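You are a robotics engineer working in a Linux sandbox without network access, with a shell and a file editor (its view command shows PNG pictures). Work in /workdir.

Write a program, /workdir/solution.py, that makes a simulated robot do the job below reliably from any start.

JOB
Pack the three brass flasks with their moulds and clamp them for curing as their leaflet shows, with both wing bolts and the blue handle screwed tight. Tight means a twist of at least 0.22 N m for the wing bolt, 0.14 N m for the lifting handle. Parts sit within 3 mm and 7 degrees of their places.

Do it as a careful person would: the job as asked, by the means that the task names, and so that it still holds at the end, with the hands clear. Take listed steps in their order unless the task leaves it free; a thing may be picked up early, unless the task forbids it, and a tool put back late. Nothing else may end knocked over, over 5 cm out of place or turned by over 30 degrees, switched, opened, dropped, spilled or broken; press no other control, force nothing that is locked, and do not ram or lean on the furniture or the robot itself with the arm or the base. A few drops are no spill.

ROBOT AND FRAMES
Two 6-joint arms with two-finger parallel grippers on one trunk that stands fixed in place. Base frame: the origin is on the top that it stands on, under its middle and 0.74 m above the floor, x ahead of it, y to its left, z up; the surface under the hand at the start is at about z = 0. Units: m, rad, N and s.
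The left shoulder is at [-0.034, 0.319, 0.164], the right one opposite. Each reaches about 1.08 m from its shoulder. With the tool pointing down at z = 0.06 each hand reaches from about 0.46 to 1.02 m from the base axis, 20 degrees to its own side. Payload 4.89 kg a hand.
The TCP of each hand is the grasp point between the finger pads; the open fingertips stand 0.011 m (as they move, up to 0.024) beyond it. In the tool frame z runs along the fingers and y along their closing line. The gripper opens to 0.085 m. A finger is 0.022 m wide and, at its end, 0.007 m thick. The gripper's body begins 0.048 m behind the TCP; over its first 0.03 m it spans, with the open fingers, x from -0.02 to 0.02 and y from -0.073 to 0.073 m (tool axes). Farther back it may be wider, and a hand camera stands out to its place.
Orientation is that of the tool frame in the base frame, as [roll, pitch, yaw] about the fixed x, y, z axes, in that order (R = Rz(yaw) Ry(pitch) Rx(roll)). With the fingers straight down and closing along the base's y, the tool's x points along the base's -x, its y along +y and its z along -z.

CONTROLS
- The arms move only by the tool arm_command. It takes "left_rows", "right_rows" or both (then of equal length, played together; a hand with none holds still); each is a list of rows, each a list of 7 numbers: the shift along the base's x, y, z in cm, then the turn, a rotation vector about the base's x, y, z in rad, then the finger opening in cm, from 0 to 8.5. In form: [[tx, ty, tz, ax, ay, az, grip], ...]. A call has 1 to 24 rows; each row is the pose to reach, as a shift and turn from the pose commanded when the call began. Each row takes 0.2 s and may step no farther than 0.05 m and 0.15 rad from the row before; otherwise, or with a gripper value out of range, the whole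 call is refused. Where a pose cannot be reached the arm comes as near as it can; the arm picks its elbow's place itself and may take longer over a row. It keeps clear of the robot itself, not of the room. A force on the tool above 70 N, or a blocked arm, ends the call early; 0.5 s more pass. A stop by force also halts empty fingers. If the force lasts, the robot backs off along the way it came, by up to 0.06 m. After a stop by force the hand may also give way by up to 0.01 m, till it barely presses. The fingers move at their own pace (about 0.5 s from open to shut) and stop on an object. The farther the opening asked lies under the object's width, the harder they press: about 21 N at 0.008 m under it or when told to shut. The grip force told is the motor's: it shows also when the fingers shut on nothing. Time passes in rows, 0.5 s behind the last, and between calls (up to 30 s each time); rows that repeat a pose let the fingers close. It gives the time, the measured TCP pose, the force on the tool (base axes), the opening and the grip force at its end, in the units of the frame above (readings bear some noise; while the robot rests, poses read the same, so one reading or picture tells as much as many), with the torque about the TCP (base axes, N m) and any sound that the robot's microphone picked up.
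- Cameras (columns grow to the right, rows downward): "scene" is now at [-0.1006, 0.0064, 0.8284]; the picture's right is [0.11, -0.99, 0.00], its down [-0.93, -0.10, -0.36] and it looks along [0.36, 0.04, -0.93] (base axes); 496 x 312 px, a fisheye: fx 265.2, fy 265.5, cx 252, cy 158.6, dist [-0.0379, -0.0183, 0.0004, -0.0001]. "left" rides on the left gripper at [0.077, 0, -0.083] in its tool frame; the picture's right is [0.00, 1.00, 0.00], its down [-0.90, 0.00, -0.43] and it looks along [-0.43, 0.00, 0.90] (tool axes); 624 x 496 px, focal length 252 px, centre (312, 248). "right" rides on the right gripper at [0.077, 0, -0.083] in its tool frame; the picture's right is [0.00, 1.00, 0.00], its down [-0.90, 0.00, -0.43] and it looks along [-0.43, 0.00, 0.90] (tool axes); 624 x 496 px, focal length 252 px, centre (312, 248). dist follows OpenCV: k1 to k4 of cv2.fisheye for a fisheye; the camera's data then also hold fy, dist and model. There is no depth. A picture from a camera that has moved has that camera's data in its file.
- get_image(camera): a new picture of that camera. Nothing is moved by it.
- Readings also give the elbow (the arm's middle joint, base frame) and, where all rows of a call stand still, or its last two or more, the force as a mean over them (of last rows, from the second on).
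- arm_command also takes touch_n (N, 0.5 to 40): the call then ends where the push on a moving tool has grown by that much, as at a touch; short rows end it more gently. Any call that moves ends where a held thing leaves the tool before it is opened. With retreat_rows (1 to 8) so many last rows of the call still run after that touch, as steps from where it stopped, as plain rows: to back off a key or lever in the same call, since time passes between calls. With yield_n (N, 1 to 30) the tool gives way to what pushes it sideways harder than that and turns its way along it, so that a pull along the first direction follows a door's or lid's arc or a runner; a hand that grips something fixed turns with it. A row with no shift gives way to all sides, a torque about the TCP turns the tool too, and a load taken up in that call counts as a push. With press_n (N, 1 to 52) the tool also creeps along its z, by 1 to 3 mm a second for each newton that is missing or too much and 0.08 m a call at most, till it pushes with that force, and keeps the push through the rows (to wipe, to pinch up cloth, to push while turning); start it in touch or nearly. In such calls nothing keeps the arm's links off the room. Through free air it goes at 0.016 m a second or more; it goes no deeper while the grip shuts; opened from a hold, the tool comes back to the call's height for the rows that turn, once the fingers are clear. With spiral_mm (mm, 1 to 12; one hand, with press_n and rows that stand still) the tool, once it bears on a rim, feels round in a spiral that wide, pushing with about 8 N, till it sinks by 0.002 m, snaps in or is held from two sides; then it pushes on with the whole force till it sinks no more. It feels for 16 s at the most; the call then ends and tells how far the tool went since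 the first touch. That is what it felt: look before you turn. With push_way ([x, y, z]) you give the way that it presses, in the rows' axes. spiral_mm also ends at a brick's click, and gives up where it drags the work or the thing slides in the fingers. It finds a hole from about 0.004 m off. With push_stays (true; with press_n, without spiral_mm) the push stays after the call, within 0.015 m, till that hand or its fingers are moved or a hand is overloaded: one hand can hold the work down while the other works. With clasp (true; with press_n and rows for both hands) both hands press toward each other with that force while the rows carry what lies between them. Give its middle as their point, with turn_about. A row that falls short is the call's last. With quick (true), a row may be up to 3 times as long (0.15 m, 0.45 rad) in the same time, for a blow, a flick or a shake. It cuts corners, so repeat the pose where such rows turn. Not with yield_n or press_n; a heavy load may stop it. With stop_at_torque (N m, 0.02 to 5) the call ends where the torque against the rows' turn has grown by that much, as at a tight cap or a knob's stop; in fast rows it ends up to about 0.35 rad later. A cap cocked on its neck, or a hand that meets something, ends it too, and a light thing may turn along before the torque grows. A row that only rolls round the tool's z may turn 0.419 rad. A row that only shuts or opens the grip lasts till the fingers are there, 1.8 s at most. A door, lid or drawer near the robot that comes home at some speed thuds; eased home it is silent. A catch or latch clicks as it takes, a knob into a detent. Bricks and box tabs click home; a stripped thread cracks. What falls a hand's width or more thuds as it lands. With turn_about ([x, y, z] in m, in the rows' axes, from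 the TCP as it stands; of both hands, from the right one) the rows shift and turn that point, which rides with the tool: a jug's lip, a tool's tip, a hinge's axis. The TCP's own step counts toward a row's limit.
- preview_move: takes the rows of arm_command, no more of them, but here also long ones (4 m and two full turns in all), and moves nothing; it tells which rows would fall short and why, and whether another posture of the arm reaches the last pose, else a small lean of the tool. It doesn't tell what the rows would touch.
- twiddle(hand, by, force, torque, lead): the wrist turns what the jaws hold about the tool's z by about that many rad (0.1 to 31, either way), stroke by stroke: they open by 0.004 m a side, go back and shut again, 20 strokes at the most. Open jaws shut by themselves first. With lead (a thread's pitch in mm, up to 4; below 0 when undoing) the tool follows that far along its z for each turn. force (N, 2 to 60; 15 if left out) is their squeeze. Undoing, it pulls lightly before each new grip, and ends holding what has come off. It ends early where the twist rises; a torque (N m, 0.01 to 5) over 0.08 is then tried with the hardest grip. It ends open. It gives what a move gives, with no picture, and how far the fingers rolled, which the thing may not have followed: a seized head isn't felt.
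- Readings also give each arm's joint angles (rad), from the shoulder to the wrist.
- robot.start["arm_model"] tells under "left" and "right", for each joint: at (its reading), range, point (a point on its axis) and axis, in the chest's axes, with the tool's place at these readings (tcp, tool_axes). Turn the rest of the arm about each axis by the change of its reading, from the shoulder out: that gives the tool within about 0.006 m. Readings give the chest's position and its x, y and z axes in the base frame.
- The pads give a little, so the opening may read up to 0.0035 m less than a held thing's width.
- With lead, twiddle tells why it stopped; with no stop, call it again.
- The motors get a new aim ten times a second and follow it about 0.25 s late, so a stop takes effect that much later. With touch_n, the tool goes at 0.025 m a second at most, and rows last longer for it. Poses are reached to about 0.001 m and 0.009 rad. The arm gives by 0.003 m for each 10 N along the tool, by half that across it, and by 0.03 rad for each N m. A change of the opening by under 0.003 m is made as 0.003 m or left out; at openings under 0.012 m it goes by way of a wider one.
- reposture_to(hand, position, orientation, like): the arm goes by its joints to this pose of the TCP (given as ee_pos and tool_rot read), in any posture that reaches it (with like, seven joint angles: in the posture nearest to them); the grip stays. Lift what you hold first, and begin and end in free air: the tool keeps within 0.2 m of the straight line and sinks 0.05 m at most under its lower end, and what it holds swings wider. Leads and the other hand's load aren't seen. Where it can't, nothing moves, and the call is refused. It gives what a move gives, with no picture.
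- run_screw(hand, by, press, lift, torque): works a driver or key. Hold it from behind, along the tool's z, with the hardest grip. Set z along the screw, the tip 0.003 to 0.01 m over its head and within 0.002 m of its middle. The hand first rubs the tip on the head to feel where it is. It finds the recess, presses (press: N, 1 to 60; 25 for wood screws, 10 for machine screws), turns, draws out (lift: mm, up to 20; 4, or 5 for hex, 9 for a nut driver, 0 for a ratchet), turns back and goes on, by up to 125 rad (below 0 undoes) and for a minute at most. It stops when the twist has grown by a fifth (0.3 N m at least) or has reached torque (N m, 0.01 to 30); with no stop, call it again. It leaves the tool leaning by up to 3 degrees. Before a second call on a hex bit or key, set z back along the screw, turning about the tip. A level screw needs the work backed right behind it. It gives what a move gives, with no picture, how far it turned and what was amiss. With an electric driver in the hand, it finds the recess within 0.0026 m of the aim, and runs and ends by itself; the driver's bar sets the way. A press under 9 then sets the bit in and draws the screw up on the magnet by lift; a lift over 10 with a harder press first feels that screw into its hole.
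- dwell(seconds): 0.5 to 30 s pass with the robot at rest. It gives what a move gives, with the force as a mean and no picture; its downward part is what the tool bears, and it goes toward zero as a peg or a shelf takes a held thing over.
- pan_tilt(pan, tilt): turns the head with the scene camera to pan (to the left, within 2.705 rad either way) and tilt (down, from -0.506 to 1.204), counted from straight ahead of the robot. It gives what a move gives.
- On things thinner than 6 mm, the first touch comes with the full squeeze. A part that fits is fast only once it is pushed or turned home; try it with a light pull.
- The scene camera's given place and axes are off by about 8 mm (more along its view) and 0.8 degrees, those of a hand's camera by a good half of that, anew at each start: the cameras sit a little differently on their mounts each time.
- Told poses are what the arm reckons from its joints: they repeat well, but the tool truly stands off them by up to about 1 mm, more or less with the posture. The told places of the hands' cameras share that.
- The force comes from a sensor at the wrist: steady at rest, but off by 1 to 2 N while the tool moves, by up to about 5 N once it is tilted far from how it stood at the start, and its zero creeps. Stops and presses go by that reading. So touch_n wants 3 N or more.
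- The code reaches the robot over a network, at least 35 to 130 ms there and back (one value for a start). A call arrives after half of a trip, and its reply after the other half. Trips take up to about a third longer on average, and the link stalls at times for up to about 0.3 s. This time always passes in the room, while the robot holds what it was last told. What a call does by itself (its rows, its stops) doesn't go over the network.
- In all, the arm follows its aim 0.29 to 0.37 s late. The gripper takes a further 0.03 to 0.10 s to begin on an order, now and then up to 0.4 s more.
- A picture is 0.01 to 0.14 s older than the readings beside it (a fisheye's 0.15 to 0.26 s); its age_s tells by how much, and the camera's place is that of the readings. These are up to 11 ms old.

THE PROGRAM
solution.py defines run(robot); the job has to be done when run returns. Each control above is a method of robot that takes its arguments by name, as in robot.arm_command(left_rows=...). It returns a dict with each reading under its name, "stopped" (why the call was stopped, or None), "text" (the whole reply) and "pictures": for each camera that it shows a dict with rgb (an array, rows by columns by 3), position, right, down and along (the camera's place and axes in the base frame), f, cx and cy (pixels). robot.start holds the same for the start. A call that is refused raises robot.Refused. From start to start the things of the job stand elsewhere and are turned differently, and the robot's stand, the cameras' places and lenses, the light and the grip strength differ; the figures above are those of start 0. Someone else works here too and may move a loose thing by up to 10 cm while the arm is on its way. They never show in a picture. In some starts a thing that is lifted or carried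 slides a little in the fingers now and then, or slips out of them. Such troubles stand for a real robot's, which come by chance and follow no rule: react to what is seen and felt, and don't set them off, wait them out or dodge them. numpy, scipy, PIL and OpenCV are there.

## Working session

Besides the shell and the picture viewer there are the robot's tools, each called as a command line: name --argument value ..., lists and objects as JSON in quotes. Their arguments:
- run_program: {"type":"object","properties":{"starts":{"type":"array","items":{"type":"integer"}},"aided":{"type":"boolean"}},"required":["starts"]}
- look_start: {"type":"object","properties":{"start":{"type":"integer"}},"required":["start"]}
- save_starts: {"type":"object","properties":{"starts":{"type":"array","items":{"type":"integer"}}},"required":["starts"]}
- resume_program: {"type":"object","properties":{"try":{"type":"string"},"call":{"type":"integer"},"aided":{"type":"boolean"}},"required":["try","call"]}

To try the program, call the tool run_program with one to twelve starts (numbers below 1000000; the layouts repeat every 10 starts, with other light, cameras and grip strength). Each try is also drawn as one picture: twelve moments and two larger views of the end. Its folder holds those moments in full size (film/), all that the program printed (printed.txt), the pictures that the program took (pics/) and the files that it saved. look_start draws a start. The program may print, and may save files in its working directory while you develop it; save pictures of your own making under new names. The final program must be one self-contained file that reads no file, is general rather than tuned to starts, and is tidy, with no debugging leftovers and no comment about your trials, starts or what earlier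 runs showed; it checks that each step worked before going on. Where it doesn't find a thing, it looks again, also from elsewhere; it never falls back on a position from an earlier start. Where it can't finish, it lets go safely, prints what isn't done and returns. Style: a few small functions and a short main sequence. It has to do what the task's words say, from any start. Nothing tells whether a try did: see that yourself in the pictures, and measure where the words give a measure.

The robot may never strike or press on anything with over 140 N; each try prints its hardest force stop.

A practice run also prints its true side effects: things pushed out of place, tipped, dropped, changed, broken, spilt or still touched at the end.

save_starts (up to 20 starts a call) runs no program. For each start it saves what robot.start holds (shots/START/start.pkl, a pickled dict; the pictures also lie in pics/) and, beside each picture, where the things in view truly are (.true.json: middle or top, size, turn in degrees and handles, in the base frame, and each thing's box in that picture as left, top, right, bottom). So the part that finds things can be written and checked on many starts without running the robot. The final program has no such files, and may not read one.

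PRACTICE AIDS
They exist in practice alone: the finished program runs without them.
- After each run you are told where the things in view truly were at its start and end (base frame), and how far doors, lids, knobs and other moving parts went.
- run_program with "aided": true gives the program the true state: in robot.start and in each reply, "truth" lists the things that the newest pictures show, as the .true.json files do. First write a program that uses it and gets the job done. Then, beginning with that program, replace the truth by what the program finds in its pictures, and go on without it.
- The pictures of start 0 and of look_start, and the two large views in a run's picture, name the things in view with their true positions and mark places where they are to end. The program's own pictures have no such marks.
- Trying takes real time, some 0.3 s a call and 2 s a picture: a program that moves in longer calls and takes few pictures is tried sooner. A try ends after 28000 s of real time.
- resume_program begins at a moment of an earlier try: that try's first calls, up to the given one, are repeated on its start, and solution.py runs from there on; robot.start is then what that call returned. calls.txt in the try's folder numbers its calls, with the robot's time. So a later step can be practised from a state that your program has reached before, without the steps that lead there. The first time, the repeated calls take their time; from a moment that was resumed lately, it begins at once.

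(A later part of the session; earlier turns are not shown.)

```bash
cd /workdir/dev; cat p3_vision.py p5_survey.py hooks.py
```

```text
# ---------------------------------------------------------------- seeing

CAMERA = shift(0.0768, 0, -0.0831) @ turn("y", -0.4443) @ turn("z", np.pi / 2)

# How far a pose is trusted before a fit: shifts and turns along the thing's own axes.
UPRIGHT = np.array([0.005, 0.005, 1e-5, 1e-4, 1e-4, 0.1])
LEANING = np.array([0.004, 0.004, 2e-4, 0.02, 0.02, 0.1])
LOOSE = np.array([0.004, 0.004, 0.004, 0.05, 0.05, 0.05])
AS_GRIPPED = np.array([0.004, 5e-4, 1e-5, 0.005, 1e-4, 0.005])
SLIPPED = np.array([0.004, 5e-4, 0.004, 0.005, 0.1, 0.005])
MOUNT = np.array([0.008, 0.008, 0.008, 0.015, 0.015, 0.015, 0.001])


class View:
    """A picture of a hand camera. `mount` is its arm's correction: six for the camera, one for the table's height."""

    def __init__(self, picture, mount, opening):
        rgb = np.log(cv2.GaussianBlur(picture["rgb"].astype("f4"), (0, 0), 0.6) + 12)
        red, green, blue = cv2.split(rgb)
        self.colours = np.dstack([(red + green + blue) / 3, (red - blue) * 1.2, (red + blue - 2 * green) * 0.6])
        self.focus, self.centre, self.mount = picture["f"], np.array([picture["cx"], picture["cy"]]), mount
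        self.told = shift(*picture["position"])
        self.told[:3, :3] = Rotation.from_matrix(np.c_[picture["right"], picture["down"], picture["along"]]).as_matrix()
        self.clear = np.zeros(red.shape, "u1")
        self.clear[4:-4, 4:-4] = 1
        spheres = hand_spheres(opening)
        for point, radius in zip(apply(inv(CAMERA @ twist(mount)), spheres[:, :3]), spheres[:, 3]):
            if point[2] > radius + 0.005:
                pixel = np.int32(self.centre + self.focus * point[:2] / point[2])
                cv2.circle(self.clear, pixel.tolist(), int(self.focus * radius / point[2]) + 2, 0, -1)
        plain = self.colours[::4, ::4][self.clear[::4, ::4] > 0]
        self.colours -= np.median(plain, axis=0)

    @property
    def pose(self):
        return shift(z=self.mount[6]) @ self.told @ twist(self.mount)

    @property
    def tool(self):
        return shift(z=self.mount[6]) @ self.told @ inv(CAMERA)

    def pixels(self, points):
        local = apply(inv(self.pose), points)
        return (self.centre + self.focus * local[..., :2] / np.maximum(local[..., 2:], 1e-3)).astype("f4")

    def shows(self, points):
        return cv2.remap(self.clear, np.atleast_2d(self.pixels(points))[None], None, cv2.INTER_NEAREST)[0] > 0


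def hidden(solids, points, eye, skin):
    """Which points have a solid, thinned by skin, between them and the eye."""
    near = solids[..., :3] @ points.T + solids[..., 3:] + skin
    far = (solids[..., :3] @ eye + solids[..., 3] + skin)[..., None]
    crossing = near / np.where(near == far, 1e-12, near - far)
    enter = np.where(near > 0, np.where(far > 0, 2, crossing), 0).max(1)
    leave = np.where(far > 0, np.where(near > 0, -1, crossing), 1).min(1)
    return (enter < leave).any(0)


def visible_edges(view, thing, scene):
    """The indices of the thing's edge points that the view should show."""
    edges, eye = thing.kind.edges, view.pose[:3, 3]
    own_eye = apply(inv(thing.pose), eye)
    facing = [((own_eye - edges[:, :3]) * edges[:, k:k + 3]).sum(1) > 0 for k in (6, 9)]
    points = thing.points
    index = np.flatnonzero(np.where(edges[:, 12] > 0, facing[0] ^ facing[1], facing[0] | facing[1]) & view.shows(points))
    index = index[~hidden(thing.kind.solids, edges[index, :3], own_eye, 3e-4)]
    ray = unit(eye - points.mean(0))
    for other in scene:
        if other is not thing and len(index) and norm(np.cross(other.place - points.mean(0), ray)) < 0.2:
            index = index[~hidden(other.solids, points[index], eye, 2e-4)]
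    return index


def match_edges(view, points, tangents, reach):
    """Looks across each edge for a step in colour; gives the normals, the steps' offsets and their strengths."""
    pixels = view.pixels(points)
    along = unit(view.pixels(points + tangents * MM) - pixels)
    across = along[:, ::-1] * [1, -1]
    steps = np.arange(-reach - 1, reach + 1.01, 0.5)
    grid = pixels[:, None, None] + steps[:, None, None] * across[:, None, None] \
        + np.array([[-1.5], [0], [1.5]]) * along[:, None, None]
    samples = cv2.remap(view.colours, grid.reshape(len(points), -1, 2).astype("f4"), None, cv2.INTER_CUBIC,
                        borderMode=cv2.BORDER_REPLICATE).reshape(len(points), -1, 3, 3).mean(2)
    slope = norm(samples[:, 2:] - samples[:, :-2], axis=2)
    before, here, after, steps = slope[:, :-2], slope[:, 1:-1], slope[:, 2:], steps[2:-2]
    peaks = here * ((here >= before) & (here > after))
    best = np.arange(len(points)), np.argmax(np.sqrt(peaks) * np.exp(-0.8 * (steps / reach) ** 2), axis=1)
    between = (before - after)[best] / np.minimum((before - 2 * here + after)[best], -1e-6)
    return across, steps[best[1]] + 0.25 * np.clip(between, -1, 1), peaks[best]


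def matches(view, thing, index, reach):
    """Offsets (px) and strengths of the picture's edges, and how they change with the thing's pose and the mount."""
    own, camera = thing.kind.edges[index], view.pose
    points = apply(thing.pose, own[:, :3])
    across, offsets, strengths = match_edges(view, points, own[:, 3:6] @ thing.pose[:3, :3].T, reach)
    local = apply(inv(camera), points)
    in_camera = np.c_[across, -(across * local[:, :2]).sum(1) / local[:, 2]] * view.focus / local[:, 2:]
    in_base = in_camera @ camera[:3, :3].T
    in_thing = in_base @ thing.pose[:3, :3]
    return offsets, strengths, np.c_[in_thing, np.cross(own[:, :3] - thing.kind.points.mean(0), in_thing),
                                     -in_camera, -np.cross(local, in_camera), -in_base[:, 2]]


def fit(views, things, trust, scene=(), reaches=(7, 7, 5, 4, 3, 2, 2), mount=None):
    """Moves the things, and the camera's mount if given, till their edges lie on those in the views."""
    starts, count = [thing.pose for thing in things], 6 * len(things)
    stiffness = np.r_[np.tile(trust, len(things)), MOUNT * (1e-6 if mount is None else 1)] ** -2.0
    state = np.r_[np.zeros(count), np.zeros(7) if mount is None else mount]
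    for turn_no, reach in enumerate(reaches):
        if turn_no % 3 == 0:
            seen = [(view, k, visible_edges(view, thing, scene)) for view in views for k, thing in enumerate(things)]
        normal, pull = np.diag(stiffness), -stiffness * state
        for view, k, index in seen:
            if len(index) >= 8:
                offsets, strengths, slopes = matches(view, things[k], index, reach)
                weights = strengths ** 2 / (strengths ** 2 + 0.05 ** 2) / (1 + (offsets / (0.3 * reach)) ** 2)
                columns = np.r_[6 * k:6 * k + 6, count:count + 7]
                normal[np.ix_(columns, columns)] += slopes.T @ (slopes * weights[:, None])
                pull[columns] += slopes.T @ (weights * offsets)
        state += np.linalg.solve(normal, pull)
        for thing, start, step in zip(things, starts, state[:count].reshape(-1, 6)):
            middle = thing.kind.points.mean(0)
            thing.pose = start @ shift(*middle) @ twist(step) @ shift(*-middle)
        if mount is not None:
            mount[:] = state[count:]


def support(views, thing, scene=()):
    """The share of the thing's edges that the views bear out, 0 to 1; near views count most."""
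    found = total = 0.0
    for view in views:
        index = visible_edges(view, thing, scene)
        if len(index) >= 8:
            offsets, strengths, slopes = matches(view, thing, index, 2)
            weights = (slopes[:, :3] ** 2).sum(1)
            found += weights @ (np.minimum(strengths / 0.06, 1) * np.exp(-offsets ** 2))
            total += weights.sum()
    return found / max(total, 1e-9)


# ---------------------------------------------------------------- finding

CELL = 0.002
TABLE = np.stack(np.meshgrid(np.arange(0.0, 0.68, CELL), np.arange(-0.82, 0.32, CELL), indexing="ij"), axis=-1)


def mosaic(views, height):
    """The views seen from above at a height and blended: colours, and edges as doubled-angle vectors."""
    points = np.dstack([TABLE, np.full(TABLE.shape[:2], height)])
    total, weights = 0.0, 1e-3
    for view in views:
        pixels, rays = view.pixels(points), view.pose[:3, 3] - points
        colours = cv2.remap(view.colours, pixels, None, cv2.INTER_LINEAR)
        dx, dy = (cv2.Sobel(colours, cv2.CV_32F, *order, scale=0.125) for order in ((0, 1), (1, 0)))
        edges = np.dstack([(dx ** 2 - dy ** 2).sum(2), (2 * dx * dy).sum(2)])
        edges /= (dx ** 2 + dy ** 2).sum(2, keepdims=True) + 0.03 ** 2
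        weight = cv2.remap(view.clear, pixels, None, cv2.INTER_NEAREST) * (rays[..., 2] / (rays ** 2).sum(2)) ** 6
        total, weights = total + np.dstack([colours, edges]) * weight[..., None], weights + weight
    blend = (total / weights[..., None]).astype("f4")
    return blend[..., :3], cv2.GaussianBlur(blend[..., 3:], (0, 0), 0.9)


def correlate(image, points, values):
    """For each cell, the mean of image x values at the points around it."""
    cells = np.round(points / CELL).astype(int)
    half = np.abs(cells).max()
    kernel = np.zeros((2 * half + 1, 2 * half + 1), "f4")
    np.add.at(kernel, tuple((cells + half).T), values / len(points))
    return cv2.filter2D(image, -1, kernel, borderType=cv2.BORDER_CONSTANT)


def proposals(views, kind, rest, count):
    """The likeliest poses of a kind that lies as `rest` does, each with how well its colour agrees."""
    edges = kind.edges[(kind.edges[:, 12] == 0) & (np.maximum(kind.edges[:, 6:9] @ rest[2, :3], kind.edges[:, 9:12] @ rest[2, :3]) > 0.5)]
    points, tangents = apply(rest, edges[:, :3]), edges[:, 3:6] @ rest[:3, :3].T
    height = points[norm(points[:, :2], axis=1).argmax(), 2]
    level = np.abs(points[:, 2] - height) < 0.008
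    points, angles = points[level, :2], 2 * np.arctan2(tangents[level, 1], tangents[level, 0])
    colours, steps = mosaic(views, height)
    spread = np.r_[0.4, [0.12 + 0.22 * norm(kind.colour[1:])] * 2]
    alike = np.exp(-0.5 * (((colours - kind.colour) / spread) ** 2).sum(2)).astype("f4")
    scores, tints, yaws = [], [], np.arange(0, np.pi, np.pi if kind.is_round else 10 * DEG)
    for yaw in yaws:
        turned = points @ turn("z", yaw)[:2, :2].T
        tint = correlate(alike, turned * 0.92, 1.0)
        if not kind.is_round:
            middle = correlate(alike, turned * 0.3, 1.0)
            tint *= 1 - middle if kind.hollow else np.sqrt(np.abs(middle))
        outline = correlate(steps[..., 0].copy(), turned, -np.cos(angles + 2 * yaw)) \
            + correlate(steps[..., 1].copy(), turned, -np.sin(angles + 2 * yaw))
        scores.append(outline * tint)
        tints.append(tint)
    scores = np.array(scores)
    best = scores.max(0)
    peaks = np.argwhere((best == cv2.dilate(best, np.ones((15, 15)))) & (best > 0.02))
    found = []
    for i, j in sorted(peaks, key=lambda cell: -best[tuple(cell)])[:count]:
        k = scores[:, i, j].argmax()
        found.append((Thing(kind, shift(*TABLE[i, j]) @ turn("z", yaws[k] - np.pi) @ rest), tints[k][i, j]))
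    return found


IN_RACK = {HANDLE: shift(z=0.027), BOLT: shift(z=0.004)}


def identify(views, kinds, scene=(), least=0.33):
    """Finds things of the listed kinds clear of those in the scene; each place goes to the kind that fits it best."""
    rated = []
    for kind in dict.fromkeys(kinds):
        for thing, tint in proposals(views, kind, IN_RACK.get(kind, np.eye(4)), 7 if kind.colour[1] > 0.7 else 4):
            fit(views, [thing], UPRIGHT, scene, reaches=(5, 5, 4, 3, 2))
            rated.append((support(views, thing, scene) * min(1.0, tint / 0.45), thing))
    found, wanted = [], list(kinds)
    for score, thing in sorted(rated, key=lambda pair: -pair[0]):
        if score > least and thing.kind in wanted and all(norm((thing.place - other.place)[:2]) > 0.025
                                                          for other in [*scene, *found]):
            found.append(thing)
            wanted.remove(thing.kind)
    return found


def best_fit(views, kind, poses, trust, scene):
    """The thing that the views bear out best, fitted from each of the poses, and its support."""
    things = [Thing(kind, pose) for pose in poses]
    for thing in things:
        fit(views, [thing], trust, scene)
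    return max(((thing, support(views, thing, scene)) for thing in things), key=lambda pair: pair[1])


def rack_round(views, handle):
    """The grey rack shows poorly from afar, so it is sought round the blue handle that stands in its middle."""
    poses = [shift(*handle.place[:2]) @ turn("z", -yaw) for yaw in np.arange(0, np.pi, 10 * DEG)]
    return best_fit(views, RACK, poses, UPRIGHT * [0.3, 0.3, 1, 1, 1, 1], [handle])


def boundary(brightness, middle, yaws, least):
    """The nearest long straight edge on the table beyond `least`, as a frame on it with x pointing outward."""
    gaps, along = np.meshgrid(np.arange(least, least + 0.25, CELL), np.arange(-0.14, 0.14, 0.005), indexing="ij")
    frames, steps = [shift(*middle) @ turn("z", yaw) for yaw in yaws], []
    for frame in frames:
        cells = (apply(frame, np.dstack([gaps, along, 0 * gaps]))[..., :2] - TABLE[0, 0]) / CELL
        band = cv2.remap(brightness, cells[..., ::-1].astype("f4"), None, cv2.INTER_LINEAR, borderMode=cv2.BORDER_REPLICATE)
        steps.append(np.abs(np.median(band[2:] - band[:-2], axis=1)))
    strongest = np.max(steps, axis=0)
    peaks = np.flatnonzero((strongest > 0.5 * strongest.max()) & (strongest >= np.roll(strongest, -1)))
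    return frames[np.argmax(steps, axis=0)[peaks[0]]] @ shift(x=gaps[peaks[0] + 1, 0])


# ---------------------------------------------------------------- surveying

KIT = [BASE, PLATE, HANDLE, *MOULDS, *FLASK * 3, SPRING, SPRING]
OVERVIEW = [shift(0.3, y, z) @ pointing_down(yaw * DEG, tilt * DEG) for y, z, yaw, tilt in (
    (0.12, 0.3, 90, 0), (-0.08, 0.3, 90, 0), (-0.27, 0.3, 90, 0), (-0.41, 0.28, 90, 20), (-0.26, 0.28, 170, 0), (0, 0.28, 180, 0))]
ANGLES = [(180, 0), (180, 25), (90, 25), (90, -20), (20, 15), (270, 20), (270, -20), (135, 0), (225, 0)]


def vantages(place, distance=0.25, angles=ANGLES):
    """Tool poses from which the camera sees a place from many sides."""
    sight = apply(CAMERA, np.array([0, -0.14, 1]) * distance)
    return [shift(*place) @ pointing_down(yaw * DEG, tilt * DEG) @ shift(*-sight) for yaw, tilt in angles]


def views_from(bench, arm, poses, count=6):
    """Views from the first of the poses that the arm can get to."""
    rest(bench, bench.other(arm))
    views = []
    for pose in poses:
        with contextlib.suppress(NoWay):
            if len(views) < count:
                travel(bench, arm, pose)
                views.append(arm.look())
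    if not views:
        raise NoWay(f"the {arm.side} camera cannot be brought to look")
    return views


def room_round(views, base, parts):
    """The table, the wall on the right, the leaflet's board ahead, and the unknown things left of the parts."""
    brightness = mosaic(views, 0.0)[0][..., 0].copy()
    x, y = np.vstack([part.points for part in parts])[:, :2].T - base.place[:2, None]
    wall = boundary(brightness, base.place[:2] + [0.09, 0], [-np.pi / 2], -y.min())
    board = boundary(brightness, base.place[:2] + [0, 0.08], np.arange(-6, 6.1, 0.75) * DEG, x.max() - 0.015)
    others = shift(y=base.place[1] + y.max() + 0.012) @ turn("z", np.pi / 2)
    return [floor(0.0), ridge(wall, [(0, 0), (500, 0), (500, 2000), (0, 2000)]),
            ridge(board, [(0, 0), (500, 0), (500, 270), (143, 270)]),
            ridge(others, [(0, 0), (900, 0), (900, 140), (40, 140)], right=-200)]


def calibrate(bench, arm, views=()):
    """Finds how the camera sits on the hand, from views of the flat parts from several sides."""
    views = [*views, *views_from(bench, arm, vantages(bench.packed[0].place), 5)]
    flat = [thing for thing in bench.things if thing.kind in (BASE, PLATE, *FLASK)]
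    fit(views, flat, UPRIGHT * 0.001, bench.things, (12, 9, 7, 6, 5, 4), arm.mount)
    fit(views, flat, UPRIGHT, bench.things, (7, 6, 5, 4, 3, 2, 2, 2), arm.mount)
    if np.median([support(views, thing, bench.things) for thing in flat]) < 0.45:
        raise Failed(f"the {arm.side} camera could not be calibrated")


def missing(things):
    wanted = [*KIT, BOLT, BOLT]
    for thing in things:
            wanted.remove(thing.kind)
    return wanted


def find_stack(bench, views):
    """Finds the base with all that is packed on it, where it stood or elsewhere."""
    moves = [base.pose @ inv(bench.packed[0].pose) for base, _ in proposals(views, BASE, np.eye(4), 3)]
    stack, _ = best_fit(views, as_one(bench.packed), [np.eye(4), *moves], UPRIGHT, [])
    for part in bench.packed:
        part.pose = stack.pose @ part.pose


def recognise(bench, views):
    """Replaces the loose things by those that the views show, on the table, in the rack or on the stack."""
    racks = bench.loose(RACK)
    bench.things = list(bench.packed)
    bench.things += identify(views, [kind for kind in missing(bench.things) if kind is not BOLT], bench.packed)
    for handle in bench.loose(HANDLE):
        racks = [rack_round(views, handle)[0]]
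    bench.things += racks
    for rack, x in itertools.product(racks, RACK_HOLES):
        bolt, score = best_fit(views, BOLT, [rack.pose @ shift(x * MM) @ IN_RACK[BOLT]], LEANING, bench.things)
        if score > 0.35 and BOLT in missing(bench.things):
            bench.things.append(bolt)
    if bench.expected and bench.expected.kind in missing(bench.things):
        poses = [shift(z=z) @ bench.expected.pose for z in (0, 0.004, 0.008, 0.012)]
        thing, score = best_fit(views, bench.expected.kind, poses, LOOSE, bench.things)
        bench.things += [thing] * int(score > 0.5)


def search(bench, views):
    """Finds the loose things anew; while some are missing, it looks from further places."""
    recognise(bench, views)
    for arm, y in ((bench.left, -0.25), (bench.left, 0.05), (bench.right, -0.4), (bench.left, -0.1)):
        if missing(bench.things):
            with contextlib.suppress(NoWay):
                views = views + views_from(bench, arm, vantages([0.3, y, 0], 0.36), 4)
            recognise(bench, views)
    if missing(bench.things):
        raise Failed(f"the {missing(bench.things)[0].name} is not to be found")


def survey(bench):
    """Finds the kit and the room round it, and calibrates both hand cameras."""
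    arm = bench.left
    travel(bench, arm, OVERVIEW[0])
    swing(bench, bench.right, READY)
    views = views_from(bench, arm, OVERVIEW)
    anchors = [thing for kind in (BASE, PLATE, UPPER, *MOULDS[1:])
               for thing, _ in proposals(views, kind, np.eye(4), KIT.count(kind))]
    fit(views, anchors, UPRIGHT, anchors, (9, 9, 7, 6, 5, 4, 3, 3), arm.mount)
    search(bench, views)
    bench.packed = bench.loose(BASE)
    bench.room = room_round(views, bench.packed[0], [thing for thing in bench.things if thing.kind in KIT])
    calibrate(bench, arm, views)
    calibrate(bench, bench.right)


# ================================================================ development hooks
import pickle as _pk, traceback as _tb, base64 as _b64
np.set_printoptions(precision=1, suppress=True, linewidth=250)
_LOG, _LOOKS, _S = open("log.txt", "w", buffering=1), [], dict(calls=0, clock=0.0, truth=[], bench=None, step=0, skip=0, packed=[])
def _log(*a): print("%4d %6.1f" % (_S["calls"], _S["clock"]), *a, file=_LOG)
def _name(a): return a.kind.name if isinstance(a, Thing) else a.name if isinstance(a, Kind) else a.side if isinstance(a, Arm) else "%.3g" % a if isinstance(a, (int, float)) else ""
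def _d(a, b): d = offset(a, b); return np.r_[d[:3] * 1000, d[3:] / DEG]
def _truth(thing):
    key = {"lower half": "lower", "upper half": "upper", "pressure plate": "plate", "wing bolt": "bolt"}.get(thing.kind.name, thing.kind.name.split()[-1])
    c = apply(thing.pose, np.array([0, 0, .013 if key == "mould" else thing.kind.points[:, 2].max() / 2]))
    T = [t for t in _S["truth"] if key in t["name"] and (key == "base" or "base" not in t["name"])]
    if not T: return ""
    t = min(T, key=lambda t: norm(np.array(t["centre"]) - c))
    if norm(np.array(t["centre"]) - c) > .03: return ""
    return "err %s yaw %.1f tilt %s" % ((c - t["centre"]) * 1000, (heading(thing.pose) / DEG - t["yaw"] + 45) % 90 - 45, t.get("tilt"))
class _Robot:
    def __init__(s, r): s.r, s.start, s.Refused = r, r.start, r.Refused
    def __getattr__(s, n):
        def call(**k):
            r = getattr(s.r, n)(**k); _S["calls"] += 1; _S["clock"] = r.get("clock", _S["clock"])
            if n == "get_image" and r.get("truth"): _S["truth"] = r["truth"]["things"] if isinstance(r["truth"], dict) else r["truth"]
            if n == "arm_command":
                side = "left" if "left_rows" in k else "right"
                odd = [l[:260] for l in r["text"].splitlines() if not l.startswith(("clock", "left_", "right_", "chest", "head", "left joints", "right joints", "stopped", "truth"))]
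                if odd or r["stopped"] and "as much as was asked" not in r["stopped"]: _log("   !", side, (r["stopped"] or "")[:200] * ("as much as was asked" not in (r["stopped"] or "")), odd, r[side + "_force"])
            return r
        return call
def _wrap(name, after=None, before=None):
    f = globals()[name]
    def g(*a, **k):
        b = before(*a) if before else None
        try: r = f(*a, **k)
        except Failed as e:
            if after: _log(name, *map(_name, a), "FAILED", e)
            raise
        if after: _log(name, *[n for n in map(_name, a) if n], after(r, b, *a))
        return r
    globals()[name] = g
_look = Arm.look
def _lk(arm):
    v = _look(arm); b = _S["bench"]
    _LOOKS.append(dict(call=_S["calls"], side=arm.side, mount=arm.mount.copy(), opening=float(arm.read("grip_width")), tool=v.tool, aim=arm.aim, things=[(t.kind.name, t.pose) for t in b.things], packed=[b.things.index(t) for t in b.packed], load=arm.load and (arm.load.kind.name, arm.load.pose), truth=_S["truth"]))
    _pk.dump(_LOOKS, open("looks.pkl", "wb")); return v
Arm.look = _lk
_wrap("calibrate", lambda r, _, b, a, *v: a.mount * 1000)
_wrap("recognise", lambda r, _, b, v: "%d views, missing %s" % (len(v), [k.name for k in missing(b.things)]))
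_wrap("take", lambda r, _, b, t, p: "%s cost %.1f tilt %.0f aside %.0f w %.4f g %.1f" % (p.arm.side, p.cost, np.arcsin(-p.grip[0, 2]) / DEG, p.aside * 1000, p.arm.read("grip_width"), p.arm.read("grasp_force")))
def _mid(t, p): return p @ shift(*t.kind.points.mean(0))
_wrap("refit", lambda r, p, v, t, sc, *l: "s %.2f moved %s %s" % (support([v], t, sc), _d(_mid(t, p), _mid(t, t.pose))[[0, 1, 5]], _truth(t)), lambda v, t, *a: t.pose)
_bf = best_fit
def best_fit(*a):
    r = _bf(*a); _S["fits"] = _S.get("fits", [])[-1:] + [r]; return r
_wrap("sight_load", lambda r, p, a: "s %.2f/%.2f slid %s (free %s) miss %s %s" % (*[f[1] for f in _S["fits"]], _d(np.eye(4), inv(p) @ a.load.pose)[:5], _d(np.eye(4), inv(r.tool @ p) @ _S["fits"][1][0].pose)[[0, 2, 4]], _d(a.aim, r.tool)[:3], _truth(Thing(a.load.kind, r.tool @ a.load.pose))), lambda a: a.load.pose)
_wrap("set_down", lambda r, _, b, a, g: "%s miss %s F %s" % (r, _d(g, a.pose @ a.load.pose), a.read("force")))
_wrap("find_screw", lambda r, p, v, t: "s %.2f moved %s %s" % (_S["fits"][-1][1], _d(p, t.pose)[[0, 1, 5]], _truth(t)), lambda v, t: t.pose)
_wrap("install", lambda r, _, b, k, c, *a: "on carrier %s on base %s" % (_d(c.pose, r.pose)[[0, 1, 5]], _d(b.packed[0].pose, r.pose)[[0, 1, 5]]))
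_roll = Arm.roll
def _rl(a, angle, *r, **k):
    _roll(a, angle, *r, **k)
    if angle > 0 and a.gripping: _S.setdefault("T", []).append("%.0f" % (a.read("ft_torque")[2] * 100)); _S["end"] = "at %s F %s w %.1f g %.0f" % (a.pose[:3, 3] * 1000, a.read("force"), a.read("grip_width") * 1000, a.read("grasp_force"))
Arm.roll = _rl
_wrap("stroke", lambda r, i, a, *_: "idle %.0f/%.0f %s %s" % (i * 100, a.read("ft_torque")[2] * 100, " ".join(_S.pop("T")), _S["end"]), lambda a, *_: a.read("ft_torque")[2])
def _yaws(b, arm):
    arm.look(); p = b.packed[0].place
    return " ".join("%s@%d:%.0f" % (t["name"][:3], round(t["centre"][2] * 1000), t["yaw"]) for t in sorted(_S["truth"], key=lambda t: t["centre"][2]) if norm(t["centre"][:2] - p[:2]) < .07 and "mould" not in t["name"])
_wrap("tighten", lambda r, _, b, *a: _yaws(b, b.left) if _S["truth"] else "")
_wrap("put_back", lambda r, _, b, *a: "")
_persist = persist
def persist(b, step, *a):
    _S["step"] += 1
    if _S["step"] <= _S["skip"]: return _S["packed"].pop(0) if step is install else None
    _pk.dump(dict(step=_S["step"] - 1, things=[(t.kind.name, t.pose) for t in b.things], packed=[b.things.index(t) for t in b.packed], room=b.room, arms=[(x.mount, x.bias, x.aim, x.opening) for x in b.arms]), open("state%04d.pkl" % _S["calls"], "wb"))
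    _log("==", *map(_name, a)); return _persist(b, step, *a)
_init = Bench.__init__
def _bi(b, robot): _init(b, robot); _S["bench"] = b
Bench.__init__ = _bi
def _resume(blob, calls):
    st = _pk.loads(_b64.b64decode(blob)); K = {k.name: k for k in [*KIT, BOLT, RACK]}
    def sv(b):
        b.things = [Thing(K[n], p) for n, p in st["things"]]; b.packed = [b.things[i] for i in st["packed"]]; b.room = st["room"]
        for x, (m, bias, aim, op) in zip(b.arms, st["arms"]): x.mount, x.aim, x.opening = m, aim, op; x.bias = bias if np.shape(bias) == (3,) else np.zeros(3)
        _S.update(skip=st.get("step", len(b.packed)), packed=b.packed[1:], calls=calls)
    globals()["survey"] = sv
_run = run
def run(robot):
    try: _run(_Robot(robot))
    except Exception: _log(_tb.format_exc()); raise
    finally: _log("end")
_play = Arm.play
def _pl(a, steps, **k):
    goal = moved(a.aim, steps[-1])
    try: return _play(a, steps, **k)
    except Failed as e:
        _log("   play failed:", e, "miss", _d(goal, a.pose), "F", a.read("force"), "at", a.pose[:3, 3] * 1000, "q", a.joints.round(2).tolist(), _S.pop("T", "")); raise
Arm.play = _pl
_wrap("sight_bolt", lambda r, p, b, a: "s %.2f change %s other %s %s" % (_S["fits"][-1][1], _d(a.pose @ p, a.pose @ a.load.pose), b.other(a).side, _truth(Thing(BOLT, a.pose @ a.load.pose))), lambda b, a: a.load.pose)
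_wrap("draw_out", lambda r, _, b, a, p: "%s from %s to %s" % (a.side, p[4][:3, 3] * 1000, p[5][:3, 3] * 1000))
```

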